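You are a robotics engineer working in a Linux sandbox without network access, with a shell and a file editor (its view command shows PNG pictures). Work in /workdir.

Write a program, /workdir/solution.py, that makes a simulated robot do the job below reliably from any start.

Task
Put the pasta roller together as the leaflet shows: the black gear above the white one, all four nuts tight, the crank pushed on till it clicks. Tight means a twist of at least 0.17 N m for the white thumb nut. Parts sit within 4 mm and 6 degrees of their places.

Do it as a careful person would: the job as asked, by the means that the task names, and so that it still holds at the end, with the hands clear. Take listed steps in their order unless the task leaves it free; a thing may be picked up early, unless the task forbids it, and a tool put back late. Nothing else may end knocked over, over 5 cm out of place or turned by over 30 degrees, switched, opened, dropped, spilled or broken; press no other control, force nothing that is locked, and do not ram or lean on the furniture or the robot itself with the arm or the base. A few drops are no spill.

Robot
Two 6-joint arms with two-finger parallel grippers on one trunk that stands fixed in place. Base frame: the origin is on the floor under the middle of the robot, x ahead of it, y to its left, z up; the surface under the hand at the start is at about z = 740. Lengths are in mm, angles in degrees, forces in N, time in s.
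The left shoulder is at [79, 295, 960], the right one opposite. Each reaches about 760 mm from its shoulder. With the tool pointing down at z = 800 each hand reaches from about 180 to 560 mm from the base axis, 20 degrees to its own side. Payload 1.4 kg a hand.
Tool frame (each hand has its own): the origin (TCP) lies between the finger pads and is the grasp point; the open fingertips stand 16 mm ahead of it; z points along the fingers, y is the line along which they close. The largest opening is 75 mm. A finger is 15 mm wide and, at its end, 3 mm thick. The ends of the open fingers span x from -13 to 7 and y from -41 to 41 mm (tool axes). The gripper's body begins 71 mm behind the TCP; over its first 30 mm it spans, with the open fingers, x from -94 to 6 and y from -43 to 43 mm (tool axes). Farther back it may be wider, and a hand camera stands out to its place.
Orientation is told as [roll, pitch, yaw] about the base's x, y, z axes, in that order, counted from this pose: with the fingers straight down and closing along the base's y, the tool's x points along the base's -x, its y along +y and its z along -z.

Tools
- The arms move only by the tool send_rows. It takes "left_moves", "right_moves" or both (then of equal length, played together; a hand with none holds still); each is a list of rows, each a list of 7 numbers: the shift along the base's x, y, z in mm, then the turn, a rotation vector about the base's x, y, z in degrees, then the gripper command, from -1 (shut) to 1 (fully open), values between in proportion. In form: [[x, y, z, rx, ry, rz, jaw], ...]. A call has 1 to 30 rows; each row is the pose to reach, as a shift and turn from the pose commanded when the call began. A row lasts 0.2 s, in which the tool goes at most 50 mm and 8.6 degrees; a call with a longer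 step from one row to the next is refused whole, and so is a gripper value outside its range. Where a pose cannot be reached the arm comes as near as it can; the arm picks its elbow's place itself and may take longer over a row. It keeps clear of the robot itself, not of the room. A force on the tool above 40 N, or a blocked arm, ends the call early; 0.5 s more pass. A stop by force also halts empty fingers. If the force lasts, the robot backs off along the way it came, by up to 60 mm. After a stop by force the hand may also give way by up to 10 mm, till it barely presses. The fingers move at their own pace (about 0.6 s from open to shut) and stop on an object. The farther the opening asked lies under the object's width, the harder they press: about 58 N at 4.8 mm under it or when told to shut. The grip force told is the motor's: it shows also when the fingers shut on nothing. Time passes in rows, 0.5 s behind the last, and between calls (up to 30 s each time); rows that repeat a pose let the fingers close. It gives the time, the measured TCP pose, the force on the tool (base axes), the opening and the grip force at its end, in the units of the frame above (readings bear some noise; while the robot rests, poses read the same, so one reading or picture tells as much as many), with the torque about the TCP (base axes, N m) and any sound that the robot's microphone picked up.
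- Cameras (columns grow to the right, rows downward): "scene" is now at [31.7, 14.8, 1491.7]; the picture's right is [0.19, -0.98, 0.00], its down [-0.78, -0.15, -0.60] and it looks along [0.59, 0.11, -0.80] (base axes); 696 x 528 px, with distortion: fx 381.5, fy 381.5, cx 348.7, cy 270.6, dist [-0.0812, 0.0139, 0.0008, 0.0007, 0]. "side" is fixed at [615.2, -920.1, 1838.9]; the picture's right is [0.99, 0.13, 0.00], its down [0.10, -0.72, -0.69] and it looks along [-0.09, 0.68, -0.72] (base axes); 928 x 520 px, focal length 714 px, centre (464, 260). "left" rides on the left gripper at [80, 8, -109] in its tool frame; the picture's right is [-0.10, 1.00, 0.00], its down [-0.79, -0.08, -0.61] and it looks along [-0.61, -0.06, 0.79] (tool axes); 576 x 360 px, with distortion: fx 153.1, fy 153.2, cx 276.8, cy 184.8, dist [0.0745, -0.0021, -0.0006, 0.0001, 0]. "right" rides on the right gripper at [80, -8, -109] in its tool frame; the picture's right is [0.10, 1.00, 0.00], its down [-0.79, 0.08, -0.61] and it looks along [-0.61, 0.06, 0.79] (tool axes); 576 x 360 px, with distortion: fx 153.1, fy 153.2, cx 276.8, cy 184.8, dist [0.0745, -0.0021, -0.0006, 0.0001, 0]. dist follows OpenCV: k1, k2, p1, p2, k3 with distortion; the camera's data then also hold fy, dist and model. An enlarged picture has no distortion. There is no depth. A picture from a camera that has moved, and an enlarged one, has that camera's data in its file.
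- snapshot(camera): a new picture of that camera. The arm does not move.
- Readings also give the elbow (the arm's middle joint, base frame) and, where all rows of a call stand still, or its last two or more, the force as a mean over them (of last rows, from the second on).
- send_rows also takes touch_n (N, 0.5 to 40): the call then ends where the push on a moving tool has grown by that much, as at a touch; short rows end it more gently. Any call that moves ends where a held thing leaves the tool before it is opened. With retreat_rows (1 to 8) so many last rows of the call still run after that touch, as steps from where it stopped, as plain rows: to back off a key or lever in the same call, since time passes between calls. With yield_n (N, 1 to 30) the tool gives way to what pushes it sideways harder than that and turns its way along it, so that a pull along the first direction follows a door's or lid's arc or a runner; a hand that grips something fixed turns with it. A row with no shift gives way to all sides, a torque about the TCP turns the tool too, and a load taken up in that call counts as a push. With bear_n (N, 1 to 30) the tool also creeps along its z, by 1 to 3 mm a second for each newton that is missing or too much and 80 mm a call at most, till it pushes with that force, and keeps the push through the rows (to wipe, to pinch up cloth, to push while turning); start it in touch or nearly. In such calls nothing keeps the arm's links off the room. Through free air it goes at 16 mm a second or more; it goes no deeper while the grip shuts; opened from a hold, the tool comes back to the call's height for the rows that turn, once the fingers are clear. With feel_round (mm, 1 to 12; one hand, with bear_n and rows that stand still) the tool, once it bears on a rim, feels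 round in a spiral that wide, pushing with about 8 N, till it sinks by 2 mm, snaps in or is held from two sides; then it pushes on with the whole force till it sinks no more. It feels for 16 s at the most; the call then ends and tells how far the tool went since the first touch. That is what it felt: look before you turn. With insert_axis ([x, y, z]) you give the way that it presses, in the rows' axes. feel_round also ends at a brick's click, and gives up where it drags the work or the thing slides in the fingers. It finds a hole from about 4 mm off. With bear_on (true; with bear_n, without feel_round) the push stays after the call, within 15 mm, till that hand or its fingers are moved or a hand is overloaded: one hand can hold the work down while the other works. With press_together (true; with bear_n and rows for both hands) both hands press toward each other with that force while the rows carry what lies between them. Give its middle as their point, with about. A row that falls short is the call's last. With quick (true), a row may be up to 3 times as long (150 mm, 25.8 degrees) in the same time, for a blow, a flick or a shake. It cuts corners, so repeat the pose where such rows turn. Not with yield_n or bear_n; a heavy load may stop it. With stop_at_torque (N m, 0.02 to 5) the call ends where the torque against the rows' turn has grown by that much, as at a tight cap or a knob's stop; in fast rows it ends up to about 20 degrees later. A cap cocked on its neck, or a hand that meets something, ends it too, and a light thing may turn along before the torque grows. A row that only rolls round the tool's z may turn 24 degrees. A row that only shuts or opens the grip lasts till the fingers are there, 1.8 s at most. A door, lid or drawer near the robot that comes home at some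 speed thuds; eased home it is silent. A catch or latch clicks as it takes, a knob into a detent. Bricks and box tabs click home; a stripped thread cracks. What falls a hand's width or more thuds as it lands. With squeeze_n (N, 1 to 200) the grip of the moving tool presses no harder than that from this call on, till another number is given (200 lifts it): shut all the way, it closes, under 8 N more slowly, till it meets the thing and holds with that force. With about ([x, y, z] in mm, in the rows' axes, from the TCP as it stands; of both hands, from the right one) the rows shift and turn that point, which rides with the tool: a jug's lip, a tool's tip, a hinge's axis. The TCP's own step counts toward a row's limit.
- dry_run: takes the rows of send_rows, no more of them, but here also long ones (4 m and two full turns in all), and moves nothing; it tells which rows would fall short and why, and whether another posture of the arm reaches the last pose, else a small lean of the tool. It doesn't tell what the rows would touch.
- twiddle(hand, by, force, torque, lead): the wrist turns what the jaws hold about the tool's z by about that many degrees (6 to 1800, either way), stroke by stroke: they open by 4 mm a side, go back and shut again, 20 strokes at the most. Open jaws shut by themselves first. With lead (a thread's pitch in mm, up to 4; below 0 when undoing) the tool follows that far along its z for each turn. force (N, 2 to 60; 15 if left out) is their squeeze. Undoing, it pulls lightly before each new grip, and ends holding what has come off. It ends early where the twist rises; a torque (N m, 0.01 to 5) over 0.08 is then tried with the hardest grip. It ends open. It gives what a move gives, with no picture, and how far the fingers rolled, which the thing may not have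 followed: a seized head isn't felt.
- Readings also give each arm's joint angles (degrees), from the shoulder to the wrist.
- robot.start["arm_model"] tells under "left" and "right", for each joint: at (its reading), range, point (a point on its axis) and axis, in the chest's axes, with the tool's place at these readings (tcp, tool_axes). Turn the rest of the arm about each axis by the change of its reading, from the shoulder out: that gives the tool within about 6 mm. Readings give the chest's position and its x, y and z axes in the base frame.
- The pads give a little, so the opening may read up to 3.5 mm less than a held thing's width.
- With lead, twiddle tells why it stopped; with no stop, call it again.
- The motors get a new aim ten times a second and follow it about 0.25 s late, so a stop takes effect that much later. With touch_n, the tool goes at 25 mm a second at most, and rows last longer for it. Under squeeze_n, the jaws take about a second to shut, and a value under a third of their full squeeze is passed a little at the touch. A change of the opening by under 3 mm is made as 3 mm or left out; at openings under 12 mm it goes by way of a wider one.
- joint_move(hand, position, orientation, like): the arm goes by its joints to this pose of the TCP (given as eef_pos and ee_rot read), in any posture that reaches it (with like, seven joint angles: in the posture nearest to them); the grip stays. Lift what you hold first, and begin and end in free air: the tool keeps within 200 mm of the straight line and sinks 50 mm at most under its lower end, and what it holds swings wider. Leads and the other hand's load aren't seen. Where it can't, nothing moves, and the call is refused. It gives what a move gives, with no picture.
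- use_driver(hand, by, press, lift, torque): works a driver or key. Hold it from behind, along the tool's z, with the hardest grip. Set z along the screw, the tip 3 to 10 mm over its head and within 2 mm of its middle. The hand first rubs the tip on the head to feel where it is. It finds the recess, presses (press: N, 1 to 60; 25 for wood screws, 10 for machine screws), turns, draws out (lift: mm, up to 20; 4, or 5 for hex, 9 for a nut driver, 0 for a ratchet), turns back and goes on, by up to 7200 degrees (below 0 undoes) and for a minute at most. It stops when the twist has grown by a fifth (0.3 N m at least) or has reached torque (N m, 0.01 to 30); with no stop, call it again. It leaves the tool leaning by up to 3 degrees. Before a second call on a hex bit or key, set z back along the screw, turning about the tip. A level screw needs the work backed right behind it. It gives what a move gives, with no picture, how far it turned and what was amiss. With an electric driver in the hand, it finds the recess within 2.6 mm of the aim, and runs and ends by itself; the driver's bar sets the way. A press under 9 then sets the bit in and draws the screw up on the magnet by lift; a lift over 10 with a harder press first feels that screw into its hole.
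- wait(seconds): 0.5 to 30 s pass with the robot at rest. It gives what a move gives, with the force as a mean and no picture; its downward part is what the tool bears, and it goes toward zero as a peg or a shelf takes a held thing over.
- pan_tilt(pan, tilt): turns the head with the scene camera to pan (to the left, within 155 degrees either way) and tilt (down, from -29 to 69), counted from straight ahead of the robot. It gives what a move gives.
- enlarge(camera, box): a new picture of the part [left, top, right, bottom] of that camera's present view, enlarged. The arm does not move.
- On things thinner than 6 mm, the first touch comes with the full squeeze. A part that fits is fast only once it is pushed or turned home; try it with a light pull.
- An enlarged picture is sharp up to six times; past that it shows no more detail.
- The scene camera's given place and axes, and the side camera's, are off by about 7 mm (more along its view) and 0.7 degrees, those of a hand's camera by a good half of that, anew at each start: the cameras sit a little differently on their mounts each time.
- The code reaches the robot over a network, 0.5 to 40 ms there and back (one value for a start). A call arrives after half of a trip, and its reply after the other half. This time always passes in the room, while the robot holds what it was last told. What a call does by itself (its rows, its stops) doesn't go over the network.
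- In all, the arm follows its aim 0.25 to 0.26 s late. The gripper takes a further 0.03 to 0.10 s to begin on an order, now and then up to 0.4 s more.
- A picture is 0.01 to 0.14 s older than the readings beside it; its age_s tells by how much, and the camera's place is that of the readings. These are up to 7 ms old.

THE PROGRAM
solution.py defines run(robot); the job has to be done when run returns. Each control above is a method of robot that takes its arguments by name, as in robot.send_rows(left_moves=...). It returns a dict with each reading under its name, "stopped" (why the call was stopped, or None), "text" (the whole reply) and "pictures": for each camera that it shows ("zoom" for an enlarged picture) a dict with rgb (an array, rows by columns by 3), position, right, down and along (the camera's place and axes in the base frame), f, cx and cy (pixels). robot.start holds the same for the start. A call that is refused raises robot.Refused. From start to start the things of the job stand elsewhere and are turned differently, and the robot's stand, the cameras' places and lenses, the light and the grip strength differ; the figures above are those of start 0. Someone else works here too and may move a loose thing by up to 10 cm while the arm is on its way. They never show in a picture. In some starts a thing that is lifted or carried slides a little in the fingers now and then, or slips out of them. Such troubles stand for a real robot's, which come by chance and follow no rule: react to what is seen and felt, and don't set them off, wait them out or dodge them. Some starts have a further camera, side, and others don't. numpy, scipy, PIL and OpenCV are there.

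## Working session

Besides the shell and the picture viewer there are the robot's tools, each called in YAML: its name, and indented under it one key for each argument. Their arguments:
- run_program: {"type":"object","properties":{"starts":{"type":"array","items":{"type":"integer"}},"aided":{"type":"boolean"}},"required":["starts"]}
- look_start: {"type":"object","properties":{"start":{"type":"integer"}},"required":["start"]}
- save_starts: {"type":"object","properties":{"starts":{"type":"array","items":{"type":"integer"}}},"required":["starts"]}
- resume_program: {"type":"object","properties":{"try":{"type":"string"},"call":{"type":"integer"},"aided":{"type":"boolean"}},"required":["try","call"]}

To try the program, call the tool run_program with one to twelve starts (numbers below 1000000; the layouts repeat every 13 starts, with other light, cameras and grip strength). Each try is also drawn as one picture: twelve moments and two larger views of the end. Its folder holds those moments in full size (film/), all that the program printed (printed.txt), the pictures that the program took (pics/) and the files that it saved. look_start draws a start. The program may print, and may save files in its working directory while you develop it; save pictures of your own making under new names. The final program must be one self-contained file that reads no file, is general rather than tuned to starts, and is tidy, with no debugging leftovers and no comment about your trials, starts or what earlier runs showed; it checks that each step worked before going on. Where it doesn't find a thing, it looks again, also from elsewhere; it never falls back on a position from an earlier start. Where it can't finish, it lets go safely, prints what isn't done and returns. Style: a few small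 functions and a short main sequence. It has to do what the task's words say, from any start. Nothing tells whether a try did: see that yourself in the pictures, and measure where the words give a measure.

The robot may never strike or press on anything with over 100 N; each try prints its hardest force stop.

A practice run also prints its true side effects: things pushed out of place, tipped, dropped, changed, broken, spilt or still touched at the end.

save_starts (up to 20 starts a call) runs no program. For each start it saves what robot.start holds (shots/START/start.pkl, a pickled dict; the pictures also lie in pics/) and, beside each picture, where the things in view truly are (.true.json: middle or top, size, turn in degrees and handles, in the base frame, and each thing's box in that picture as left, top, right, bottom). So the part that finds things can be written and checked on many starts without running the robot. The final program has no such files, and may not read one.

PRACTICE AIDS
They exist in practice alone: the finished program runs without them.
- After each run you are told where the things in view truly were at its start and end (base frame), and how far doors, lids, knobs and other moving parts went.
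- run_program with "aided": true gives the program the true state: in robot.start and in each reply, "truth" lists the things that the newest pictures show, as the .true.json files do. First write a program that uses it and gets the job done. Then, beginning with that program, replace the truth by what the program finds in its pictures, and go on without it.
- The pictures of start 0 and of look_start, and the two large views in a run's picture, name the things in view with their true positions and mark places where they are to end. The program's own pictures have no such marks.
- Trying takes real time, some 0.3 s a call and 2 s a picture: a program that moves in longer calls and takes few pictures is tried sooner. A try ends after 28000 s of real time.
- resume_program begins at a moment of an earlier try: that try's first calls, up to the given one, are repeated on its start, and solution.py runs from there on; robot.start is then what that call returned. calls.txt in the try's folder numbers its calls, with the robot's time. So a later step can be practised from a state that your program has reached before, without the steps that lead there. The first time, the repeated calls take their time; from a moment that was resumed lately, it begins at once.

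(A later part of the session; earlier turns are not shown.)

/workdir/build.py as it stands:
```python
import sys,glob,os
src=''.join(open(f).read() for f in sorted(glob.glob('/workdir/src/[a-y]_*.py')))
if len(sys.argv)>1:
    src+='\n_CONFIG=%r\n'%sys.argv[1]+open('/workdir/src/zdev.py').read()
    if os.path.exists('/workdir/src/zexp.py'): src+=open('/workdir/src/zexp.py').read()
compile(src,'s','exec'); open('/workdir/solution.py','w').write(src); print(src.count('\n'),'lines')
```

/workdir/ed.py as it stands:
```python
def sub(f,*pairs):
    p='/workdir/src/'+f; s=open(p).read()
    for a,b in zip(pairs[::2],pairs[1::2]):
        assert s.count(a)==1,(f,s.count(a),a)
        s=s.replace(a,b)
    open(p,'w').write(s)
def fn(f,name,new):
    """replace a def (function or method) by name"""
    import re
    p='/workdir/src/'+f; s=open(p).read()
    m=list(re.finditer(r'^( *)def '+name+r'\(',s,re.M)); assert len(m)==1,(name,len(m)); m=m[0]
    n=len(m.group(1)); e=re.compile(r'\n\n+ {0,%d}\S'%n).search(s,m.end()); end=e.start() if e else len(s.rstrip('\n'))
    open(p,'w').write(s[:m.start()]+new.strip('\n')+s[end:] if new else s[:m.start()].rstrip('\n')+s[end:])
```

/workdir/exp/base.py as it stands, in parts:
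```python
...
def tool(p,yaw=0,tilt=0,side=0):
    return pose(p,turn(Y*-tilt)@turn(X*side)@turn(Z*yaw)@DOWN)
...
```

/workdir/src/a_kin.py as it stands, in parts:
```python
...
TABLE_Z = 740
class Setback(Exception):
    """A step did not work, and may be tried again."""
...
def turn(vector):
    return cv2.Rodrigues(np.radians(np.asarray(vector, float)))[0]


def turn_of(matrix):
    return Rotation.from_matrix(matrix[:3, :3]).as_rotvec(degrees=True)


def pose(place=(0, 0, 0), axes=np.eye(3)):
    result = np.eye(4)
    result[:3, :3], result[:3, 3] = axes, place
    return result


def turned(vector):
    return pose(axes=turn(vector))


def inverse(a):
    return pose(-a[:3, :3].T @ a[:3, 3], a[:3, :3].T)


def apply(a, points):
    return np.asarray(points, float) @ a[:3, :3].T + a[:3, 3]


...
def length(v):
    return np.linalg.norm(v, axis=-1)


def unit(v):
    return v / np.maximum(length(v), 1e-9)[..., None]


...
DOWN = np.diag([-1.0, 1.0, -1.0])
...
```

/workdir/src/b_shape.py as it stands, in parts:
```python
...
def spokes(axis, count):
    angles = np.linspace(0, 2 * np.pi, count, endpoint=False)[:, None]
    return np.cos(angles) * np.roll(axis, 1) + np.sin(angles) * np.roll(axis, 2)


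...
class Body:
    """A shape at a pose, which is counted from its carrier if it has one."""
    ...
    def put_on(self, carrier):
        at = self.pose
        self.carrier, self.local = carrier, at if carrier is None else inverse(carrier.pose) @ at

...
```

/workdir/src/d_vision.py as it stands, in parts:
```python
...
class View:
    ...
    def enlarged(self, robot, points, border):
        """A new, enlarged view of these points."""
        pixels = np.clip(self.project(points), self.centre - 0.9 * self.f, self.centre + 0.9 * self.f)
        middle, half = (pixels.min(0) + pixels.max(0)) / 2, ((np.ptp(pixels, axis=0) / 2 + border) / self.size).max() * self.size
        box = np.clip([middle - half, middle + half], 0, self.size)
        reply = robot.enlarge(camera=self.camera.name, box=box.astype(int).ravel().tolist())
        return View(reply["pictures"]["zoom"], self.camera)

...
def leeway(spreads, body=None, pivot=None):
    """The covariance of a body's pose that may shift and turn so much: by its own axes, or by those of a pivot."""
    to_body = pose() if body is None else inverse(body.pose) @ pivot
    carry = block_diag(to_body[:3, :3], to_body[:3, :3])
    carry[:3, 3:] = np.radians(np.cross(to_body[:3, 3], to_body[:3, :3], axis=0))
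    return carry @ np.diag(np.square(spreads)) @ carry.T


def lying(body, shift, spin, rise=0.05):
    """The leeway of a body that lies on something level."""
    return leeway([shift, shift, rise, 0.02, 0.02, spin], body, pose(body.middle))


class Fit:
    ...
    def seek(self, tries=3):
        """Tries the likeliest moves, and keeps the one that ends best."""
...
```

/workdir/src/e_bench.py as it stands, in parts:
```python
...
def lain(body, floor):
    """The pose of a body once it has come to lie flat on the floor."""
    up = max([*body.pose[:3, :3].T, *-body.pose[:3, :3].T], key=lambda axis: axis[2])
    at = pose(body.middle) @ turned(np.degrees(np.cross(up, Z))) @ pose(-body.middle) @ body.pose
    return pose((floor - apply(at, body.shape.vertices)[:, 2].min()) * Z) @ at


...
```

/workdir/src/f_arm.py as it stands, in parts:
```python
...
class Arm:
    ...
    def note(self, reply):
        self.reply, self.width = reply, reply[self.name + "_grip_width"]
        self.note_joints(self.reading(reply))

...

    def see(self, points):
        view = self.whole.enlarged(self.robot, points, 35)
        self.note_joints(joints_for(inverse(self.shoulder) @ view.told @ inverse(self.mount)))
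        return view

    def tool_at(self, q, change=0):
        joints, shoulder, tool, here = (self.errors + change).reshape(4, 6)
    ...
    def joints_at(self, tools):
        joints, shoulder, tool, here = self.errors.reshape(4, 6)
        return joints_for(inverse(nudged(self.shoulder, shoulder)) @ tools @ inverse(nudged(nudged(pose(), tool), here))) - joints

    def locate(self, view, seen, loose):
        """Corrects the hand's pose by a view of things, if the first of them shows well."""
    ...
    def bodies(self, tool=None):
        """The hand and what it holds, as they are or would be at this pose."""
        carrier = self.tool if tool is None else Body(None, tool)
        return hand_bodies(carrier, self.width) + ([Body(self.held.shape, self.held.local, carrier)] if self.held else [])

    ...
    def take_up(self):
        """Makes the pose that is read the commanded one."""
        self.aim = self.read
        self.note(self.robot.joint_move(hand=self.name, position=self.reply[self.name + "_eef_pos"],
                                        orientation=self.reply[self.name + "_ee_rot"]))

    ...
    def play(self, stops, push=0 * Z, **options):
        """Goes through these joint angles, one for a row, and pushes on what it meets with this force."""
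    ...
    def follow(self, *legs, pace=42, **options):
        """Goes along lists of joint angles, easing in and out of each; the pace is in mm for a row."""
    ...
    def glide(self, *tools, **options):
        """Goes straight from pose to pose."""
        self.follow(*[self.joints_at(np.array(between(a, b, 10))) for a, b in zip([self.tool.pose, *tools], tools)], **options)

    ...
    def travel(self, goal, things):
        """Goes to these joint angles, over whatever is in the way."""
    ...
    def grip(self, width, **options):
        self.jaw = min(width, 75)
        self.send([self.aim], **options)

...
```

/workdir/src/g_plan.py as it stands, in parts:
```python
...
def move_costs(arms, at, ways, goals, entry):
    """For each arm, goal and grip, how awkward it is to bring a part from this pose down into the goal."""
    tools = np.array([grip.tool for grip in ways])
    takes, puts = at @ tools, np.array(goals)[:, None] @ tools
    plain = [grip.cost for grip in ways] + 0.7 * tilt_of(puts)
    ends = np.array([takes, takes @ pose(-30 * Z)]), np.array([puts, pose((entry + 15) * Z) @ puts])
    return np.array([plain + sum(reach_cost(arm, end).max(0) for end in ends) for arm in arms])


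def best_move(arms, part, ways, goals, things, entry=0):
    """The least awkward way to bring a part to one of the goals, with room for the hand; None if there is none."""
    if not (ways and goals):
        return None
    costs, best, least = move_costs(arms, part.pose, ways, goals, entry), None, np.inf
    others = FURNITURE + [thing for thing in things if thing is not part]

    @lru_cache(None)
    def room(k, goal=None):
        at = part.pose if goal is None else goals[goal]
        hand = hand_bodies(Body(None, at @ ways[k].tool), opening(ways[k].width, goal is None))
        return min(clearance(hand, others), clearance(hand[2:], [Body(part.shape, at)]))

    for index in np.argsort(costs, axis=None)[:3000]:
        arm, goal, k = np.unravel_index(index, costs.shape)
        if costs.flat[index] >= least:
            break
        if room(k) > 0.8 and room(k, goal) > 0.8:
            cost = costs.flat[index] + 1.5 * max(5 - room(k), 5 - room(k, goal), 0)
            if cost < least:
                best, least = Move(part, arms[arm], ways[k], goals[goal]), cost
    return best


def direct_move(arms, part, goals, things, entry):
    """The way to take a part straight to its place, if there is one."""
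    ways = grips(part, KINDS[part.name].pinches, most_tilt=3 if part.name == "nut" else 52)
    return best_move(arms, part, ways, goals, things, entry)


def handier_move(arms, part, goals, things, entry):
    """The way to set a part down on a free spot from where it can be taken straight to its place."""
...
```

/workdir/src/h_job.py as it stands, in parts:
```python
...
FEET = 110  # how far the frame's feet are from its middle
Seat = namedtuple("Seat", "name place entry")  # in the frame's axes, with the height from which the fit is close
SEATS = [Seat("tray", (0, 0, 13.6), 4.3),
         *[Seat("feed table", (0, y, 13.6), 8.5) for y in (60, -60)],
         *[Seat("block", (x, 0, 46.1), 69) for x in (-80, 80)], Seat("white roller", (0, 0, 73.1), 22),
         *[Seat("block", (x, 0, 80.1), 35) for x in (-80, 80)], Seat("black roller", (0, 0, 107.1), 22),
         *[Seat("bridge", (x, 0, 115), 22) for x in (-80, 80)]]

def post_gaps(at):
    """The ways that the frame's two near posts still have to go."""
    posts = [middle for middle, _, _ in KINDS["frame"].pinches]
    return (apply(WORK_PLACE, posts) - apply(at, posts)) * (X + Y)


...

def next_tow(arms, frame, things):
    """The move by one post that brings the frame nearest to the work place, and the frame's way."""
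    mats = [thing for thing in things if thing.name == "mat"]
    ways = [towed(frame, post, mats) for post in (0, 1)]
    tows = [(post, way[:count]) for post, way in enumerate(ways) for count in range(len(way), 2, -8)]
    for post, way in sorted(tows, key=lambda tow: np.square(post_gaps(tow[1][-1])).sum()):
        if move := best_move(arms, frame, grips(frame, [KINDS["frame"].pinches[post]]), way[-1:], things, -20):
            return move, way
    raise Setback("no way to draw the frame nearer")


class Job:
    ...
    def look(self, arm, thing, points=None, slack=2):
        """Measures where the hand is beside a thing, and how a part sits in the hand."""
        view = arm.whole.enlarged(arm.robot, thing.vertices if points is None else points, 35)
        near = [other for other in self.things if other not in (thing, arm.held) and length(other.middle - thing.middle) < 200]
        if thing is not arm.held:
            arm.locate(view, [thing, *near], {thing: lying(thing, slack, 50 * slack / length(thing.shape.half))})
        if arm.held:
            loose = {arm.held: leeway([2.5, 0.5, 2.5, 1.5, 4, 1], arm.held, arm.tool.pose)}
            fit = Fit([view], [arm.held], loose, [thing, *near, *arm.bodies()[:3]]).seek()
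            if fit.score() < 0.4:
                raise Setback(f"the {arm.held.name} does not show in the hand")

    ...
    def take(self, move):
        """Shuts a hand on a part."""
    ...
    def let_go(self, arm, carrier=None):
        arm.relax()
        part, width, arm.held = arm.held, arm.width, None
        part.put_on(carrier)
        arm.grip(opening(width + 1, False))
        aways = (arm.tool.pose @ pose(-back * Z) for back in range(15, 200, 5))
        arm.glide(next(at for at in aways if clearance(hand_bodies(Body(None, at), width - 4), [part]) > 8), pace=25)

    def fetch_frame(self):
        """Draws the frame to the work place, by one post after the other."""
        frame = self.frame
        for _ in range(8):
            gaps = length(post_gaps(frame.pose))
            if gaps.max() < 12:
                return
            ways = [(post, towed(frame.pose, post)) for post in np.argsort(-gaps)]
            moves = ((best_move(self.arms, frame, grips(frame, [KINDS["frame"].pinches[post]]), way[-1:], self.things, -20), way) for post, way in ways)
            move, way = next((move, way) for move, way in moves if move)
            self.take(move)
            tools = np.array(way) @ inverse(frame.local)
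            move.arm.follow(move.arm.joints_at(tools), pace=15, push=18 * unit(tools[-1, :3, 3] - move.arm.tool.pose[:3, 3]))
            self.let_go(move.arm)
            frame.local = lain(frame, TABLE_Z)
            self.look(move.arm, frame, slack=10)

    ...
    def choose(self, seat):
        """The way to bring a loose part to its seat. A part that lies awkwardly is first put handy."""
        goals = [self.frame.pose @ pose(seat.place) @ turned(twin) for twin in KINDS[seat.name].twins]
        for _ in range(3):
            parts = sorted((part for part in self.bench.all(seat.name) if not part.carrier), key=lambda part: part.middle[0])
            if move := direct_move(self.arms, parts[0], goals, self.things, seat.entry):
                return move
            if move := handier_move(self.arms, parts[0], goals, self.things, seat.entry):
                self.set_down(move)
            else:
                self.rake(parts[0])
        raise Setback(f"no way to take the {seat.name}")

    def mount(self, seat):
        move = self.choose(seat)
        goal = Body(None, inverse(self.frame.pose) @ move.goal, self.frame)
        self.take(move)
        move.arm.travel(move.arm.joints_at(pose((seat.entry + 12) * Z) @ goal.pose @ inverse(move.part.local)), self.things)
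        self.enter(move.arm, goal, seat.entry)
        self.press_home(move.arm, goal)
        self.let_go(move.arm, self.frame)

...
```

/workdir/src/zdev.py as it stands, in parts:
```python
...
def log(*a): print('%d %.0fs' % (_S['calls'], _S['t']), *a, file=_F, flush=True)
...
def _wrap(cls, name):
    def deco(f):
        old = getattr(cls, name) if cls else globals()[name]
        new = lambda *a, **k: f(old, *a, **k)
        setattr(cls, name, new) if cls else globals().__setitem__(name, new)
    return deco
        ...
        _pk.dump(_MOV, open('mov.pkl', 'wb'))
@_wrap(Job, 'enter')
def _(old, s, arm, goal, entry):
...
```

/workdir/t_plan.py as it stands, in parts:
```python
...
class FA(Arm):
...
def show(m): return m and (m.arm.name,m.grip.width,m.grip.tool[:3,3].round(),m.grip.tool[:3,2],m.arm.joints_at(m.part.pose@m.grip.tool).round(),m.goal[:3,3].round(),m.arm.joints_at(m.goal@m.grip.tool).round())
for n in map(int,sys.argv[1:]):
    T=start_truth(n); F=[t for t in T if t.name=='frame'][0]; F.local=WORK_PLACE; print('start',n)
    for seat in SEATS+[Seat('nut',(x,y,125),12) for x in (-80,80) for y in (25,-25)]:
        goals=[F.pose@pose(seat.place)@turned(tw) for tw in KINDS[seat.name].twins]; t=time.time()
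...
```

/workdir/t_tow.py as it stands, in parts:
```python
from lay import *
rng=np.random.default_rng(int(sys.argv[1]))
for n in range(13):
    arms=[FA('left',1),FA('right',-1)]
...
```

```bash
cd /workdir && python - <<'E'
from ed import *
fn('f_arm.py','see','''
    def see(self, points):
        """An enlarged view from the hand, once the arm has stopped swaying."""
        self.note(self.robot.wait(seconds=0.5))
        return self.whole.enlarged(self.robot, points, 35)
''')
sub('g_plan.py','pose((entry + 15) * Z) @ puts','pose(entry + 15 * unit(entry)) @ puts','things, entry=0):','things, entry=Z):')
sub('h_job.py','''Seat = namedtuple("Seat", "name place entry")  # in the frame's axes, with the height from which the fit is close''',
'''# In the frame's axes: a part's place, for how many mm before it the fit is close, and the axes whose z leads out of it
Seat = namedtuple("Seat", "name place depth axes", defaults=[np.eye(3)])''',
'''(x, 0, 115), 22) for x in (-80, 80)]]''','''(x, 0, 115), 22) for x in (-80, 80)],
         *[Seat("nut", (x, y, 125), 12) for x in (-80, 80) for y in (25, -25)],
         Seat("crank", (94, 0, 107.1), 18, turn(90 * Y))]


class Berth:
    """A part on its way into a seat. Offsets are in the seat's axes, counted from its mouth."""

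    def __init__(self, frame, seat, move):
        self.frame, self.seat, self.part, self.arm = frame, seat, move.part, move.arm
        self.goal = Body(None, inverse(frame.pose) @ move.goal, frame)

    def outward(self, offset):
        return self.frame.pose[:3, :3] @ self.seat.axes @ offset

    def gap(self):
        return (self.part.pose - self.goal.pose)[:3, 3] @ self.outward(np.eye(3)) - self.seat.depth * Z

    def part_at(self, offset):
        return pose(self.outward(offset + self.seat.depth * Z)) @ self.goal.pose

    def tool_at(self, offset):
        return self.part_at(offset) @ inverse(self.part.local)

    def go(self, *offsets, pace, push=0 * Z):
        self.arm.glide(*map(self.tool_at, offsets), pace=pace, push=self.outward(push))''',
'view = arm.whole.enlarged(arm.robot, thing.vertices if points is None else points, 35)','view = arm.see(thing.vertices if points is None else points)',
'''            arm.locate(view, [thing, *near], {thing: lying(thing, slack, 50 * slack / length(thing.shape.half))})
''','''            if slack > 2:
                Fit([view], [thing], {thing: lying(thing, slack, 50 * slack / length(thing.shape.half))}, near + arm.bodies()[:3]).seek(6)
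            arm.locate(view, [thing, *near], {thing: lying(thing, slack, 50 * slack / length(thing.shape.half))})
''',
'''        for _ in range(3):
            parts = sorted''','''        entry = self.frame.pose[:3, :3] @ seat.axes @ (seat.depth * Z)
        for _ in range(3):
            parts = sorted''',
'''direct_move(self.arms, parts[0], goals, self.things, seat.entry)''','''direct_move(self.arms, parts[0], goals, self.things, entry)''',
'''handier_move(self.arms, parts[0], goals, self.things, seat.entry)''','''handier_move(self.arms, parts[0], goals, self.things, entry)''')
fn('h_job.py','fetch_frame','''
    def fetch_frame(self):
        """Draws the frame to the work place, by one post after the other."""
        frame = self.frame
        for _ in range(10):
            if length(post_gaps(frame.pose)).max() < 15:
                return
            move, way = next_tow(self.arms, frame, self.things)
            self.take(move)
            tools = np.array(way) @ inverse(frame.local)
            move.arm.follow(move.arm.joints_at(tools), pace=15, push=20 * unit(tools[-1, :3, 3] - move.arm.tool.pose[:3, 3]) + 4 * Z)
            self.let_go(move.arm)
            frame.local = lain(frame, TABLE_Z)
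            self.look(move.arm, frame, slack=10)
        raise Setback("the frame does not come nearer")
''')
fn('h_job.py','mount','''
    def bring(self, seat):
        """Brings a part before its seat."""
        move = self.choose(seat)
        berth = Berth(self.frame, seat, move)
        self.take(move)
        move.arm.travel(move.arm.joints_at(berth.tool_at(12 * Z)), self.things)
        return berth

    def mount(self, seat):
        berth = self.bring(seat)
        self.enter(berth)
        self.press_home(berth)
        self.let_go(berth.arm, self.frame)
        self.inspect(berth)

    def inspect(self, berth):
        """Measures how a part sits once the hand has let go of it."""
        part, arm = berth.part, berth.arm
        view = arm.see(np.vstack([part.vertices + 25 * way for way in (X + Y, -X - Y, X - Y, Y - X)]))
        mounted = [thing for thing in self.things if thing.carrier is self.frame]
        arm.locate(view, [self.frame, *mounted], {part: leeway([1, 1, 1.5, 1.5, 1.5, 1.5])})
''')
fn('h_job.py','enter','''
    def enter(self, berth):
        """Sets the held part on the rim of its seat, and slides it across till it drops in."""
        part, drag = berth.part, 1.5
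        for attempt in range(4):
            self.look(berth.arm, self.frame, np.vstack([part.vertices, apply(berth.part_at(0 * Z), part.shape.vertices)]), 1)
            if attempt == 0:
                berth.go(6 * Z, -2 * Z, pace=5)
            for sweep in range(4):
                if berth.gap()[2] < -2:
                    return
                aside = berth.gap() * (X + Y)
                across = unit(0.2 * attempt * spokes(Z, 4)[sweep] - aside)
                berth.go(aside + (length(aside) + 1.5) * across - Z, pace=1.5, push=drag * across - 5 * Z)
                drag = np.clip(drag + 0.25 * (1.5 - berth.gap() @ across), 0, 7)
        raise Setback(f"the {part.name} does not go in")
''')
fn('h_job.py','press_home','''
    def press_home(self, berth):
        part, home = berth.part, -berth.seat.depth * Z
        berth.go(home, pace=12, push=-4 * Z)
        for force in (7, 10, 14):
            if (berth.gap() - home)[2] < 1.2:
                return
            tools = [berth.tool_at(home + 0.6 * force * spoke) for spoke in [*spokes(Z, 7), 0 * Z]]
            berth.arm.play(berth.arm.joints_at(np.array(tools)), berth.outward(-force * Z))
            self.look(berth.arm, self.frame, part.vertices, 1)
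        raise Setback(f"the {part.name} does not go home")
''')
sub('h_job.py','things, -20):','things):')
s=open('src/zdev.py').read()
s=s[:s.index("@_wrap(Job, 'enter')")]+'''@_wrap(Job, 'bring')
def _(old, *a):
    _S['b'] = None; _S['b'] = old(*a); return _S['b']
@_wrap(Job, 'inspect')
def _(old, s, b):
    try: old(s, b)
    finally: _gap(None, 'SITS'); _S['b'] = None
def _gap(s, w='GAP'):
    b = _S.get('b')
    if b and (s is None or s.held is b.part):
        log('    ' + w, b.gap() + (w != 'GAP') * b.seat.depth * Z, turn_of(b.part.pose @ inverse(b.goal.pose)) @ b.outward(np.eye(3)))
@_wrap(Arm, 'play')
def _(old, s, *a, **k):
    old(s, *a, **k); _gap(s)
@_wrap(Job, 'look')
def _(old, s, arm, *a, **k):
    old(s, arm, *a, **k); _gap(arm)
'''
open('src/zdev.py','w').write(s)
E
cat > src/zexp.py <<'E'
def _nut_on(job, k):
    b = job.bring(SEATS[k]); arm = b.arm
    while arm.joints_at(b.tool_at(0 * Z))[5] < 75: b.goal.local = b.goal.local @ turned(15 * Z)
    arm.glide(b.tool_at(12 * Z))
    try: job.enter(b)
    except Setback: pass
    b.go(-5 * Z, pace=2, push=-5 * Z); job.look(arm, job.frame, b.part.vertices, 1)
    return b
def _height(job, b):
    arm = b.arm; view = arm.see(np.vstack([b.part.vertices + 15 * way for way in (X + Y, -X - Y, X - Y, Y - X)]))
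    arm.locate(view, [job.frame, *[t for t in job.things if t.carrier is job.frame]], {b.part: leeway([.5, .5, 2, .5, .5, .5])})
    Fit([view], [b.part], {b.part: leeway([.3, .3, 3, .5, .5, .5])}, arm.bodies()[:3]).seek(); _gap(None, 'SITS')
def nutA(job, k=13, lead=1.5):
    b = _nut_on(job, k); arm = b.arm; arm.held = None; b.part.put_on(job.frame)
    for by in (360, 720, 1440, 1800):
        r = arm.robot.twiddle(hand=arm.name, by=by, lead=lead, torque=0.25); arm.note(r); arm.jaw = arm.width; arm.take_up()
        log('TW', r['stopped'], arm.q, arm.width, r[arm.name + '_moment'], apply(inverse(b.goal.pose), arm.tool.pose[:3, 3]), [k for k in r if not k.startswith(('left', 'right'))])
        _height(job, b)
        if b.gap()[2] < -11.3: break
    arm.glide(pose(30 * Z) @ arm.tool.pose)
def nutB(job, k=14):
    b = _nut_on(job, k); arm = b.arm; arm.held = None; b.part.put_on(job.frame)
    def at(a, z): return job.frame.pose @ pose(b.seat.place) @ pose(z * Z, turn(a * Z) @ DOWN) @ pose(-1 * X)
    A = np.arange(-180, 180, 5); Q = arm.joints_at(np.array([at(a, 20) for a in A])); hi = A[np.abs(Q[:, 5] - 100).argmin()]
    z = apply(inverse(b.goal.pose), arm.tool.pose[:3, 3])[2]; done = 0
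    arm.grip(0, squeeze_n=15)
    for n in range(24):
        arm.follow(arm.joints_at(np.array([at(hi - a, z - a / 150) for a in range(20, 201, 10)])), pace=110, quick=True, push=-2 * Z)
        log('MOM', arm.reply[arm.name + '_moment'], arm.aim - arm.read)
        arm.grip(33); z = 21
        arm.follow(arm.joints_at(np.array([at(hi - a, z) for a in range(190, -1, -10)])), pace=130, quick=True)
        if n % 2 == 0 or b.gap()[2] < -9: _height(job, b)
        done += b.gap()[2] < -11.3
        if done > 2: break
        arm.grip(0)
    arm.glide(pose(30 * Z) @ arm.tool.pose, squeeze_n=200)
def crank(job):
    b = job.bring(SEATS[-1]); job.enter(b)
    for f in (4, 8, 12, 16, 20):
        b.go(-20 * Z, pace=5, push=-f * Z); t = b.arm.reply['text']; job.look(b.arm, job.frame, b.part.vertices, 2)
        if 'click' in t: break
    job.let_go(b.arm, job.frame); job.inspect(b)
E
python - <<'E'
import re
s=open('/workdir/t_plan.py').read()
s='from lay import *\narms=[FA("left",1),FA("right",-1)]\n'+s[s.index('for n in map'):]
s=s.replace('start_truth','layout').replace("SEATS+[Seat('nut',(x,y,125),12) for x in (-80,80) for y in (25,-25)]","SEATS").replace('seat.entry','F.pose[:3,:3]@seat.axes@(seat.depth*Z)')
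open('/workdir/t_plan.py','w').write(s)
E
python t_plan.py 2 | sed 's/  */ /g'
```

```text
start 2
 stage right 46 [ 1. -1. 25.] [-0.1 0.1 -0.99] [ 12. 71. 42. 60. 5. -102.] [ 310. -210. 740.] [ 30. 30. 122. 36. -2. 60.]
 tray right 46 [-35. 0. 26.] [-0. 0. -1.] [ 22. 21. 135. 24. -0. 68.] [335. 85. 754.] [55. 57. 66. 57. -0. 35.] 3.0s
 feed table left 50 [25. 0. 66.] [-0.41 0. -0.91] [13. 67. 37. 69. 23. 74.] [395. 85. 754.] [-26. 28. 107. 34. -21. -62.] 0.3s
 stage left 50 [26. -1. 70.] [-0.2 0.31 -0.93] [ 7. 72. 33. 55. 9. -102.] [320. 400. 740.] [24. 43. 91. 66. 8. 35.]
 feed table left 50 [-25. 0. 66.] [-0. 0. -1.] [ 23. 18. 126. 36. -0. 37.] [275. 85. 754.] [-47. 21. 119. 41. 0. -43.] 0.3s
 stage right 23 [ 0. 0. 22.] [ 0. 0. -1.] [ 27. 55. 72. 53. -0. -27.] [ 290. -100. 740.] [ 49. 29. 123. 28. -0. 71.]
 block left 23 [ 0. 0. 30.] [ 0. 0. -1.] [-60. 65. 52. 63. -0. 0.] [335. 165. 786.] [-23. 26. 111. 42. -0. 23.] 0.8s
 block right 23 [ 0. 0. 34.] [ 0. 0. -1.] [ 19. 48. 82. 50. -0. -19.] [335. 5. 786.] [ 44. 44. 80. 56. -0. -44.] 0.1s
 white roller left 32 [-15. 0. 1.] [ 0.1 0. -0.99] [ 16. 38. 104. 40. -6. -108.] [335. 85. 813.] [-39. 27. 110. 39. -5. -50.] 0.2s
 block right 23 [ 0. 2. 34.] [ 0. -0.21 -0.98] [10. 58. 68. 66. 2. -9.] [335. 165. 820.] [ 67. 59. 48. 68. -11. 113.] 0.1s
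 block right 23 [ 0. 0. 30.] [ 0. 0. -1.] [ 2. 44. 91. 45. -0. -2.] [335. 5. 820.] [ 44. 42. 76. 61. -0. -44.] 0.1s
 black roller left 32 [0. 0. 0.] [-0. 0. -1.] [ 9. 49. 84. 47. 0. -101.] [335. 85. 847.] [-43. 29. 99. 52. 0. -47.] 0.0s
 bridge left 18 [ 0. -21. 19.] [ 0. 0.21 -0.98] [ 2. 66. 51. 63. 12. 86.] [335. 165. 855.] [-27. 7. 121. 41. 5. 27.] 0.3s
 rake 34.00000000000001
 bridge left 18 [ 0. 18. 18.] [ 0. 0. -1.] [ 1. 65. 53. 61. -0. -93.] [335. 5. 855.] [-44. 36. 81. 63. -0. 44.] 0.4s
 stage right 23.5 [ 0. 0. 22.] [-0. -0. -1.] [30. 60. 63. 57. -0. 90.] [ 290. -100. 740.] [ 33. 27. 127. 26. 0. -93.]
 nut left 23.5 [ 0. 0. 22.] [-0. -0. -1.] [-60. 66. 52. 61. -0. 0.] [360. 165. 865.] [-31. 20. 102. 57. 0. -59.] 0.6s
 stage right 23.5 [ 0. -0. 22.] [-0. 0. -1.] [23. 58. 66. 55. -0. 67.] [ 290. -100. 740.] [ 33. 27. 127. 26. 0. -93.]
 nut left 23.5 [ 0. -0. 22.] [-0. 0. -1.] [-60. 66. 52. 61. -0. 0.] [310. 165. 865.] [-36. 11. 114. 55. 0. -54.] 2.2s
 nut right 23.5 [ 0. 0. 22.] [ 0. 0. -1.] [ 9. 61. 60. 59. -0. -9.] [360. 5. 865.] [ 40. 40. 71. 68. -0. -70.] 0.1s
 nut right 23.5 [ 0. 0. 22.] [ 0. 0. -1.] [ 1. 60. 63. 57. -0. -1.] [310. 5. 865.] [ 44. 32. 85. 63. -0. -74.] 0.1s
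 crank right 7 [20. 20. 8.] [ 0. 0.41 -0.91] [ 6. 62. 61. 34. -3. -6.] [335. -9. 847.] [ 45. 24. 104. 34. -17. -43.] 0.1s
```

```bash
cd /workdir && sed -i 's/k=13, lead/k=11, lead/; s/job, k=14/job, k=12/' src/zexp.py && python build.py '{"steps":{"2":[0,1,2,3,4,5,6,7,8,9,10,11,12,"crank"],"3":[0,1,2,3,4,5,6,7,8,9,10,11,12,"crank"],"4":[0,1,2,11,"nutA","nutB"],"5":[0,1,11,"nutB","nutA"]},"fits":1,"skip":1}'
```

```text
1428 lines
```

run_program:
  starts: [2,3,4,5]

```text
start 2: the program ran to its end; ended at 217 s after 133 calls; force stops 1, the hardest at 41 N; side effects: pr block3 is still touched; pr frame is still touched; picture: runs/014_start2/film.png
truly, at the start (base frame, mm): red roller frame middle [535.0, 105.0, 808.0], turned -68.0 degrees; white-geared roller middle [425.0, 419.0, 770.0], turned -2.0 degrees; feed table middle [573.0, 468.0, 785.0], turned -92.0 degrees; bridge plate middle [568.0, 333.0, 753.0], turned -2.0 degrees; black-geared roller middle [495.0, 407.0, 770.0], turned -2.0 degrees; feed table middle [661.0, 465.0, 785.0], turned -92.0 degrees; bridge plate middle [648.0, 330.0, 753.0], turned -2.0 degrees; brass bearing block middle [435.0, -91.0, 765.0], turned -90.0 degrees; brass bearing block middle [435.0, -157.0, 765.0], turned -90.0 degrees; brass bearing block middle [435.0, -223.0, 765.0], turned -90.0 degrees; brass bearing block middle [435.0, -289.0, 765.0], turned -90.0 degrees; flour tray middle [595.0, -130.0, 758.0], turned -90.0 degrees; white thumb nut middle [502.0, -91.0, 756.0], turned 90.0 degrees; white thumb nut middle [502.0, -157.0, 756.0], turned 90.0 degrees; white thumb nut middle [502.0, -223.0, 756.0], turned 90.0 degrees; white thumb nut middle [502.0, -289.0, 756.0], turned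 90.0 degrees
truly, at the end (base frame, mm): red roller frame middle [336.0, 392.0, 808.0], turned -54.0 degrees; white-geared roller middle [451.0, 626.0, 770.0], turned -29.0 degrees; feed table middle [605.0, 604.0, 785.0], turned -119.0 degrees; bridge plate middle [540.0, 484.0, 753.0], turned -28.0 degrees; black-geared roller middle [508.0, 583.0, 770.0], turned -29.0 degrees; feed table middle [682.0, 562.0, 785.0], turned -119.0 degrees; bridge plate middle [611.0, 447.0, 753.0], turned -29.0 degrees; brass bearing block middle [435.0, -91.0, 765.0], turned -90.0 degrees; brass bearing block middle [435.0, -157.0, 765.0], turned -90.0 degrees; brass bearing block middle [435.0, -223.0, 765.0], turned -90.0 degrees; brass bearing block middle [283.0, 451.0, 873.0], turned 97.0 degrees; flour tray middle [334.0, 404.0, 767.0], turned 131.0 degrees; white thumb nut middle [502.0, -91.0, 756.0], turned 90.0 degrees; white thumb nut middle [502.0, -157.0, 756.0], turned 90.0 degrees; white thumb nut middle [502.0, -223.0, 756.0], turned 90.0 degrees; white thumb nut middle [502.0, -289.0, 756.0], turned 90.0 degrees
[1:], **options)
    ~~~~~~~~~^^^^^^^^^^^^^^^^^^^^^
  File "solution.py", line 834, in send
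    raise Setback(stopped)
<run_path>.Setback: stopped in row 14 (left hand): the force on the tool passed its limit at 41 N (the readings are from after the stop); the commanded pose is now the measured one

start 3: the program ran to its end; ended at 691 s after 399 calls; force stops 0; side effects: pr crank on the floor; picture: runs/014_start3/film.png
truly, at the start (base frame, mm): red roller frame middle [562.0, 82.0, 808.0], turned -90.0 degrees; white-geared roller middle [432.0, 403.0, 770.0], turned -6.0 degrees; feed table middle [582.0, 442.0, 785.0], turned -96.0 degrees; bridge plate middle [569.0, 308.0, 753.0], turned -6.0 degrees; black-geared roller middle [500.0, 386.0, 770.0], turned -6.0 degrees; feed table middle [670.0, 433.0, 785.0], turned -96.0 degrees; bridge plate middle [648.0, 300.0, 753.0], turned -6.0 degrees; brass bearing block middle [444.0, -71.0, 765.0], turned -90.0 degrees; brass bearing block middle [443.0, -137.0, 765.0], turned -90.0 degrees; brass bearing block middle [443.0, -203.0, 765.0], turned -90.0 degrees; brass bearing block middle [442.0, -269.0, 765.0], turned -90.0 degrees; flour tray middle [603.0, -111.0, 758.0], turned -90.0 degrees; white thumb nut middle [511.0, -72.0, 756.0], turned 90.0 degrees; white thumb nut middle [510.0, -138.0, 756.0], turned 90.0 degrees; white thumb nut middle [510.0, -204.0, 756.0], turned 90.0 degrees; white thumb nut middle [509.0, -270.0, 756.0], turned 90.0 degrees
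truly, at the end (base frame, mm): red roller frame middle [352.0, 78.0, 808.0], turned -92.0 degrees; white-geared roller middle [351.0, 86.0, 812.0], turned -1.0 degrees; feed table middle [573.0, 421.0, 785.0], turned -87.0 degrees; bridge plate middle [349.0, -1.0, 859.0], turned 89.0 degrees; black-geared roller middle [346.0, 76.0, 850.0], turned 56.0 degrees; feed table middle [669.0, 433.0, 785.0], turned -96.0 degrees; bridge plate middle [648.0, 300.0, 753.0], turned -6.0 degrees; brass bearing block middle [459.0, -69.0, 765.0], turned -91.0 degrees; brass bearing block middle [354.0, 158.0, 836.0], turned 88.0 degrees; brass bearing block middle [349.0, -3.0, 802.0], turned -92.0 degrees; brass bearing block middle [354.0, 158.0, 802.0], turned 88.0 degrees; flour tray middle [312.0, -472.0, 750.0], turned 139.0 degrees; white thumb nut middle [509.0, -74.0, 756.0], turned 90.0 degrees; white thumb nut middle [509.0, -140.0, 756.0], turned 90.0 degrees; white thumb nut middle [509.0, -206.0, 756.0], turned 90.0 degrees; white thumb nut middle [509.0, -272.0, 756.0], turned 90.0 degrees

start 4: the program ran to its end; ended at 474 s after 259 calls; force stops 0; side effects: pr bridge0 is still touched; pr nut3 is still touched; picture: runs/014_start4/film.png
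truly, at the start (base frame, mm): red roller frame middle [512.0, 124.0, 808.0], turned -112.0 degrees; white-geared roller middle [439.0, 424.0, 770.0], turned -1.0 degrees; feed table middle [585.0, 477.0, 785.0], turned -91.0 degrees; bridge plate middle [584.0, 342.0, 753.0], turned -1.0 degrees; black-geared roller middle [509.0, 414.0, 770.0], turned -1.0 degrees; feed table middle [673.0, 476.0, 785.0], turned -91.0 degrees; bridge plate middle [664.0, 341.0, 753.0], turned -1.0 degrees; brass bearing block middle [425.0, -80.0, 765.0], turned -91.0 degrees; brass bearing block middle [424.0, -146.0, 765.0], turned -91.0 degrees; brass bearing block middle [423.0, -212.0, 765.0], turned -91.0 degrees; brass bearing block middle [423.0, -278.0, 765.0], turned -91.0 degrees; flour tray middle [585.0, -121.0, 758.0], turned -91.0 degrees; white thumb nut middle [492.0, -81.0, 756.0], turned 89.0 degrees; white thumb nut middle [491.0, -147.0, 756.0], turned 89.0 degrees; white thumb nut middle [490.0, -213.0, 756.0], turned 89.0 degrees; white thumb nut middle [490.0, -279.0, 756.0], turned 89.0 degrees
truly, at the end (base frame, mm): red roller frame middle [350.0, 84.0, 808.0], turned -90.0 degrees; white-geared roller middle [439.0, 424.0, 770.0], turned -1.0 degrees; feed table middle [585.0, 477.0, 785.0], turned -91.0 degrees; bridge plate middle [351.0, 163.0, 859.0], turned 91.0 degrees; black-geared roller middle [509.0, 414.0, 770.0], turned -1.0 degrees; feed table middle [673.0, 476.0, 785.0], turned -91.0 degrees; bridge plate middle [664.0, 341.0, 753.0], turned -1.0 degrees; brass bearing block middle [425.0, -80.0, 765.0], turned -91.0 degrees; brass bearing block middle [424.0, -146.0, 765.0], turned -91.0 degrees; brass bearing block middle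 [423.0, -212.0, 765.0], turned -91.0 degrees; brass bearing block middle [423.0, -278.0, 765.0], turned -91.0 degrees; flour tray middle [303.0, -479.0, 750.0], turned 145.0 degrees; white thumb nut middle [492.0, -81.0, 756.0], turned 89.0 degrees; white thumb nut middle [491.0, -147.0, 756.0], turned 89.0 degrees; white thumb nut middle [490.0, -213.0, 756.0], turned 89.0 degrees; white thumb nut middle [375.0, 164.0, 877.0], turned 60.0 degrees
py", line 1282, in g
    try: r = f(**k)
             ~^^^^^
           ~~~~~~~~~~~~^^
Refused: it found no way there; nothing moved

start 5: the program ran to its end; ended at 389 s after 231 calls; force stops 0; side effects: none; picture: runs/014_start5/film.png
truly, at the start (base frame, mm): red roller frame middle [538.0, 92.0, 808.0], turned -77.0 degrees; white-geared roller middle [440.0, 430.0, 770.0], turned -2.0 degrees; feed table middle [588.0, 478.0, 785.0], turned -92.0 degrees; bridge plate middle [582.0, 343.0, 753.0], turned -2.0 degrees; black-geared roller middle [510.0, 417.0, 770.0], turned -2.0 degrees; feed table middle [676.0, 474.0, 785.0], turned -92.0 degrees; bridge plate middle [662.0, 340.0, 753.0], turned -2.0 degrees; brass bearing block middle [438.0, -90.0, 765.0], turned -88.0 degrees; brass bearing block middle [440.0, -156.0, 765.0], turned -88.0 degrees; brass bearing block middle [442.0, -222.0, 765.0], turned -88.0 degrees; brass bearing block middle [443.0, -288.0, 765.0], turned -88.0 degrees; flour tray middle [599.0, -125.0, 758.0], turned -88.0 degrees; white thumb nut middle [505.0, -88.0, 756.0], turned 92.0 degrees; white thumb nut middle [507.0, -154.0, 756.0], turned 92.0 degrees; white thumb nut middle [509.0, -220.0, 756.0], turned 92.0 degrees; white thumb nut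 middle [510.0, -286.0, 756.0], turned 92.0 degrees
truly, at the end (base frame, mm): red roller frame middle [294.0, 419.0, 812.0], turned -48.0 degrees; white-geared roller middle [425.0, 611.0, 769.0], turned 1.0 degrees; feed table middle [568.0, 582.0, 785.0], turned -110.0 degrees; bridge plate middle [523.0, 454.0, 753.0], turned -20.0 degrees; black-geared roller middle [474.0, 544.0, 770.0], turned -21.0 degrees; feed table middle [652.0, 552.0, 785.0], turned -110.0 degrees; bridge plate middle [598.0, 427.0, 753.0], turned -20.0 degrees; brass bearing block middle [437.0, -94.0, 765.0], turned -88.0 degrees; brass bearing block middle [439.0, -160.0, 765.0], turned -88.0 degrees; brass bearing block middle [441.0, -226.0, 765.0], turned -88.0 degrees; brass bearing block middle [443.0, -292.0, 765.0], turned -88.0 degrees; flour tray middle [598.0, -128.0, 758.0], turned -88.0 degrees; white thumb nut middle [220.0, 460.0, 874.0], turned 20.0 degrees; white thumb nut middle [506.0, -158.0, 756.0], turned 92.0 degrees; white thumb nut middle [508.0, -224.0, 756.0], turned 92.0 degrees; white thumb nut middle [510.0, -290.0, 756.0], turned 92.0 degrees
```

```bash
cd /workdir; grep -n "STEP\|SETBACK\|heard" runs/014_start2/log.txt | cut -c1-150; ./lg 14 2 33 66 'TEXT joint_move' | cut -c1-170
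```

```text
5:10 10s STEP 0
31:43 51s STEP 1
52:63 89s SETBACK stopped in row 18 (left hand): the arm was blocked; the commanded pose is now the measured one
63:68 98s STEP 2
108:93 144s SETBACK the frame does not show where it was
121:98 152s STEP 3
127:101 158s SETBACK the feed table does not show where it was
129:101 158s STEP 4
135:104 161s SETBACK the feed table does not show where it was
137:104 161s STEP 5
196:130 211s SETBACK the frame does not show where it was
202:133 217s SETBACK stopped in row 14 (left hand): the force on the tool passed its limit at 41 N (the readings are from after the stop); the command
33 36s fit right mat f268 score 0.84/0.75 [1.31 -1.58 0.33 0 -0.01 0.01] [-2.51 0.44 0.02 0.01 -0.01 -0.21]
34 39s go r 11 [208 -447 1012] err [-0.1 1.7 -0.3] dq [0.61 -0.13 0.24 0.09 -0.3 0.32] w 74.9 F [2 -2 0]
35 41s go l 8 [338 366 933] err [-0.6 -1.1 0.5] dq [-0.1 -0.03 -0.13 0.36 0.05 0.71] w 74.9 F [1 1 2]
37 42s fit left mat f351 score 0.86/0.75 [-0.18 -0.32 3.97 0.96 6.35 -4.15] [0.3 -3.3 -0 -0 0 0.19]
38 45s go l 11 [559 381 942] err [-2.1 -2.1 -6.2] dq [-0.11 0.23 0.98 -0.23 -0.18 0.39] w 74.9 F [-7 -2 -3]
40 46s fit left mat f259 score 0.75/0.77 [6.24 2.45 -8.24 0.84 -0.4 0.49] [-1.2 2.06 0.03 -0 0 0.03]
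41 50s go l 13 [421 214 929] err [-0 1.1 -0.6] dq [0.08 0.04 0.09 -0.03 0.2 -0.03] w 74.9 F [4 0 1]
43 51s fit left mat f256 score 0.91/0.82 [2.17 1.56 0.86 -0.14 -0.07 -0.07] [-1.69 0.78 0.01 0 -0 -0.33]
43 51s CK 1
43 51s STEP 1
43 51s plan frame [535 107 808] None
43 51s plan frame [535 107 808] 'right' 16 [80. -27. 66] [0  0.5  -0.87] 'q' [34. 58. 60. 31. -4. -13] 'to' [422. 89. 740] [51. 38. 95. 33. -25. -67]
44 54s go l 10 [220 448 1012] err [-1.5 -0.9 0.5] dq [-0.08 -0.1 0.07 0.33 0 -0.95] w 74.9 F [2 1 2]
45 57s go r 13 [504 9 871] err [-2 2.9 -1.8] dq [0.4 0.23 -0.03 -0.05 -0.14 -0.28] w 33.4 F [-3 -3 1]
47 58s fit right frame f260 score 0.83/0.83 [0.57 0.54 -0.83 0.01 0.1 -0.08] [0.35 0.96 -0 0 0 -0.1]
48 60s go r 9 [540 23 806] err [-0.7 1.2 -0.9] dq [0.24 0.15 -0.1 0.01 -0.35 -0.01] w 33.4 F [-6 -3 1]
49 61s grip r 0 16.0 58.0
50 66s go r 22 [373 21 805] err [14.5 7.2 -1.7] dq [-0.37 0.45 0.68 -5.44 -1.08 2.3] w 16.7 F [21 4 -1]
52 69s grip r 23.7 23.6 0.0
53 71s go r 6 [358 34 858] err [0.1 -0.4 0.3] dq [-0.12 -0.24 0.3 -0.32 0.22 0.24] w 23.6 F [0 -0 -2]
55 72s fit right frame f263 score 0.82/0.82 [0.84 7.33 -0.04 -0.01 -0 -1.69]
55 72s fit right frame f263 score 0.83/0.82 [1.43 -0.33 -0.94 -0.04 -0.2 -0.08] [0.21 -1.44 0 -0 0 0.14]
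55 72s plan frame [448 91 808] 'left' 16 [-80. -27. 78] [0. 0. -1] 'q' [-20. 42. 83. 49. 1. -3] 'to' [368. 91. 740] [-25. 20. 119. 35. 1. 33]
56 76s go r 16 [210 -448 1012] err [0.1 1.1 -0.5] dq [0.43 0.27 -0.05 0.28 -0.4 -0.5] w 23.6 F [3 -1 2]
57 79s go l 10 [448 175 908] err [2.8 -1.9 -1.1] dq [-0.09 0.49 -0.62 -0.23 -0.07 0.03] w 33.4 F [3 -2 1]
59 80s fit left frame f280 score 0.88/0.85 [1.66 1.55 -1.13 -0.29 -0.14 -0.01] [-0.36 1.33 -0 -0 0 0.14]
60 82s go l 10 [449 175 818] err [0.3 -1 -1.2] dq [-0.09 0.03 0.19 -0.44 -0.05 0.03] w 33.4 F [0 -0 1]
61 83s grip l 0 16.0 57.8
62 88s TEXT send_rows stops so far: 1 | stopped in row 18 left hand: the arm was blocked; the commanded pose is now the measured one
63 89s SETBACK stopped in row 18 left hand: the arm was blocked; the commanded pose is now the measured one
64 90s TEXT send_rows stops so far: 1
64 90s go l 4 [369 164 835] err [-1.7 -0 -17.7] dq [-0.15 2.09 1.78 -3.54 0.09 0.09] w 16.0 F [-0 1 -17]
65 94s TEXT send_rows stops so far: 1
65 94s go l 18 [277 458 792] err [-13 -10.6 31.3] dq [-0.86 -4.59 -0.92 8.64 0.16 -2.87] w 16.0 F [-10 -10 24]
66 95s TEXT send_rows stops so far: 1
```

```bash
cd /workdir && grep "STEP\|SETBACK\|heard" runs/014_start3/log.txt | cut -c1-150;  grep "STEP\|SETBACK\|heard\|twiddle\|REFUSED" runs/014_start4/log.txt | cut -c1-420; grep "STEP\|SETBACK\|heard\|twiddle\|REFUSED" runs/014_start5/log.txt | cut -c1-200
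```

```text
10 9s STEP 0
33 46s STEP 1
151 231s SETBACK the frame does not come nearer
151 231s STEP 2
189 298s SETBACK the tray does not go home
194 309s STEP 3
198 316s SETBACK the feed table does not show where it was
198 316s STEP 4
201 319s SETBACK the feed table does not show where it was
201 319s STEP 5
230 363s STEP 6
251 394s STEP 7
267 420s STEP 8
299 476s STEP 9
307 489s SETBACK stopped in row 5 (right hand): the held thing left the tool; the commanded pose is now the measured one
312 498s STEP 10
330 528s STEP 11
354 621s SETBACK no way to take the bridge
354 621s STEP 12
369 645s STEP crank
394 681s SETBACK stopped in row 8 (right hand): the arm was blocked; the commanded pose is now the measured one
398 689s TEXT send_rows heard: thud, thud | stops so far: 1
399 691s TEXT send_rows heard: thud, thud | stops so far: 1
10 9s STEP 0
33 45s STEP 1
145 204s SETBACK the frame does not come nearer
145 204s STEP 2
181 265s SETBACK the tray does not go home
186 276s STEP 11
217 323s STEP nutA
250 412s TEXT twiddle fingers rolled: 185.0 | strokes: 5 | stopped: the arm has no room for the strokes
254 444s TEXT twiddle fingers rolled: 3.0 | strokes: 3 | stopped: the arm has no room for the strokes
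258 474s TEXT twiddle fingers rolled: 2.0 | strokes: 5 | stopped: the arm has no room for the strokes
258 474s REFUSED joint_move it found no way there; nothing moved
    r = arm.robot.twiddle(hand=arm.name, by=by, lead=lead, torque=0.25); arm.note(r); arm.jaw = arm.width; arm.take_up()
10 9s STEP 0
33 45s STEP 1
51 77s SETBACK stopped in row 21 (left hand): the arm was blocked; the commanded pose is now the measured one
56 87s STEP 11
59 92s SETBACK the bridge does not show where it was
59 92s STEP nutB
229 383s STEP nutA
231 389s SETBACK stopped in row 11 (left hand): the held thing left the tool; the commanded pose is now the measured one
```

```bash
cd /workdir && ./lg 14 3 33 90 'TEXT joint_move|fit|grip' | grep -A3 "plan frame.*'" | awk '/plan/||/w 1[56]/' | cut -c1-170; ./lg 14 3 166 189 'TEXT joint_move' | cut -c1-150
```

```text
33 46s plan frame [562 84 809] 'right' 16 [80  -28.63 69.65] [0  0.41 -0.91] 'q' [36. 62. 49. 45. -14. -27] 'to' [526. 84. 740] [41. 54. 65. 42. -20. -45]
45 65s plan frame [539 84 809] 'left' 16 [-80  -28.66 73.83] [0  0.21 -0.98] 'q' [-16. 54. 63. 51. 0. 6] 'to' [471. 85. 740] [-21. 34. 100. 37. 6. 36]
58 89s plan frame [498 87 809] 'right' 16 [80  -29.47 73.61] [0  0.31 -0.95] 'q' [37. 55. 61. 44. -8. -17] 'to' [429. 85. 740] [47. 41. 87. 39. -16. -52]
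70 109s plan frame [452 84 809] 'left' 16 [-80. -27. 78] [0. 0. -1] 'q' [-18. 47. 77. 57. -1. 8] 'to' [374. 95. 740] [-22. 24. 115. 41. -1. 38]
82 130s plan frame [415 89 809] 'left' 16 [80. -27. 78] [0. 0. -1] 'q' [-36. 55. 60. 64. -1. 49] 'to' [359. 82. 740] [-45. 42. 84. 53. -2. 37]
167 262s grip r 52.9 53.0 0.1
168 263s go r 4 [298 -186 789] err [-0.6 -1.2 -1.8] dq [-0.04 0.54 -0.07 0.05 -0.11 0.09] w 53.0 F [1 -0 -2]
168 263s plan tray [308 -211 750] 'right' 46 [-35  0  25.5] [-0. 0. -1] 'q' [19. 19. 140. 18. -1. -74] 'to' [352. 83. 754] [55. 57. 66. 53. -1. 40]
169 269s go r 24 [291 -181 796] err [0.1 -0.1 0.7] dq [-0.14 -0.22 0.1 -0.04 0.17 0.15] w 69.1 F [0 -0 2]
171 270s fit right tray f363 score 0.61/0.65 [1.01 0.27 -0.9 -0.16 -0.1 -0.36] [-1.69 1.71 -0 -0 0 0.1]
172 272s go r 8 [291 -179 765] err [0.3 -0.2 0.7] dq [-0.14 -0.19 0.05 0.02 0.11 0.07] w 69.1 F [-0 -1 2]
173 274s grip r 0 45.0 55.3
175 282s go r 31 [351 49 796] err [-0.5 1 -0.6] dq [0.16 0.37 -0.52 0.32 -0.07 0.09] w 45.0 F [-0 -0 1]
177 283s fit right frame f334 score 0.51/0.51 [-2.6 0.33 0.84 0.21 0 -0.14] [1 0.15 0 -0 -0 -0.19]
177 283s fit right tray f334 score 0.64/0.64 [0.24 0.25 1.01 0.46 -0.79 0.19]
177 283s GAP [-4.91 -1.03 10.93] [-0.19 0.53 0.52]
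178 285s go r 9 [351 47 782] err [-1.1 -1.4 0.6] dq [-0.01 -0.36 0.56 -0.07 0.06 0.01] w 45.0 F [-3 -3 2]
178 285s GAP [1.52 -1.09 -1.4] [-0.13 -0.08 -0]
179 287s go r 8 [352 49 783] err [-1.7 -2.6 -1.2] dq [-0.09 0.09 0.21 0.38 0.19 -0.03] w 45.0 F [-2 -4 5]
179 287s GAP [1.68 -0.89 -2.49] [-0.54 -0.46 -0.12]
180 289s go r 4 [351 47 779] err [-0.9 -0.9 2.7] dq [-0.03 -0.25 -0.14 0.65 0.13 -0.22] w 45.0 F [3 3 5]
180 289s GAP [1 -0.87 -1.69] [-0.26 -0.14 -0.26]
181 291s go r 8 [351 47 779] err [-2 -1.5 1.1] dq [0.17 -0.58 0.88 -0.15 -0.14 0.13] w 45.0 F [-2 -1 10]
181 291s GAP [1.63 -2.15 -3.26] [0.03 -0.21 0.29]
183 292s fit right frame f346 score 0.70/0.70 [0.15 -0.71 -1.65 0.48 0.25 -0.03] [-0.07 -0.63 -0.01 -0.01 0.01 -0.09]
183 292s fit right tray f346 score 0.65/0.65 [-0.35 0.02 0.39 0.61 0.35 0.08]
183 292s GAP [2.39 -0.69 -1.24] [-0.09 -0.82 0.4]
184 294s go r 8 [350 48 779] err [-1.7 -2 3.1] dq [0.02 -0.49 0.26 0.7 0.09 0.35] w 45.0 F [-3 -4 11]
184 294s GAP [2.25 -2 -1.4] [-0.35 -0.33 0.37]
186 295s fit right frame f346 score 0.70/0.70 [0.13 -0.32 -0.45 0.11 0.05 0.01] [-0.23 -0.54 -0.01 -0.01 0 0.01]
186 295s fit right tray f346 score 0.66/0.66 [-0.1 0.01 0.08 -0.07 0.15 -0.07]
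186 295s GAP [2.91 -0.85 -0.89] [-0.16 -0.54 0.19]
187 298s go r 8 [350 48 778] err [-1.3 -2.7 3.1] dq [-0.06 0.18 -0.92 1.89 0.12 0.55] w 45.0 F [-3 -4 16]
187 298s GAP [3.1 -1.88 -1.76] [-0.76 -0.87 0.49]
189 298s fit right frame f344 score 0.73/0.73 [0.05 -0.09 -0.6 0.05 0.05 -0.02] [-0.07 -0.21 -0.01 -0 0 -0.08]
189 298s fit right tray f344 score 0.67/0.67 [-1.35 -0.1 0.7 0.32 -2.11 -0.11]
189 298s GAP [4.67 -1.33 -0.37] [-1.13 1.17 0.36]
189 298s SETBACK the tray does not go home
```

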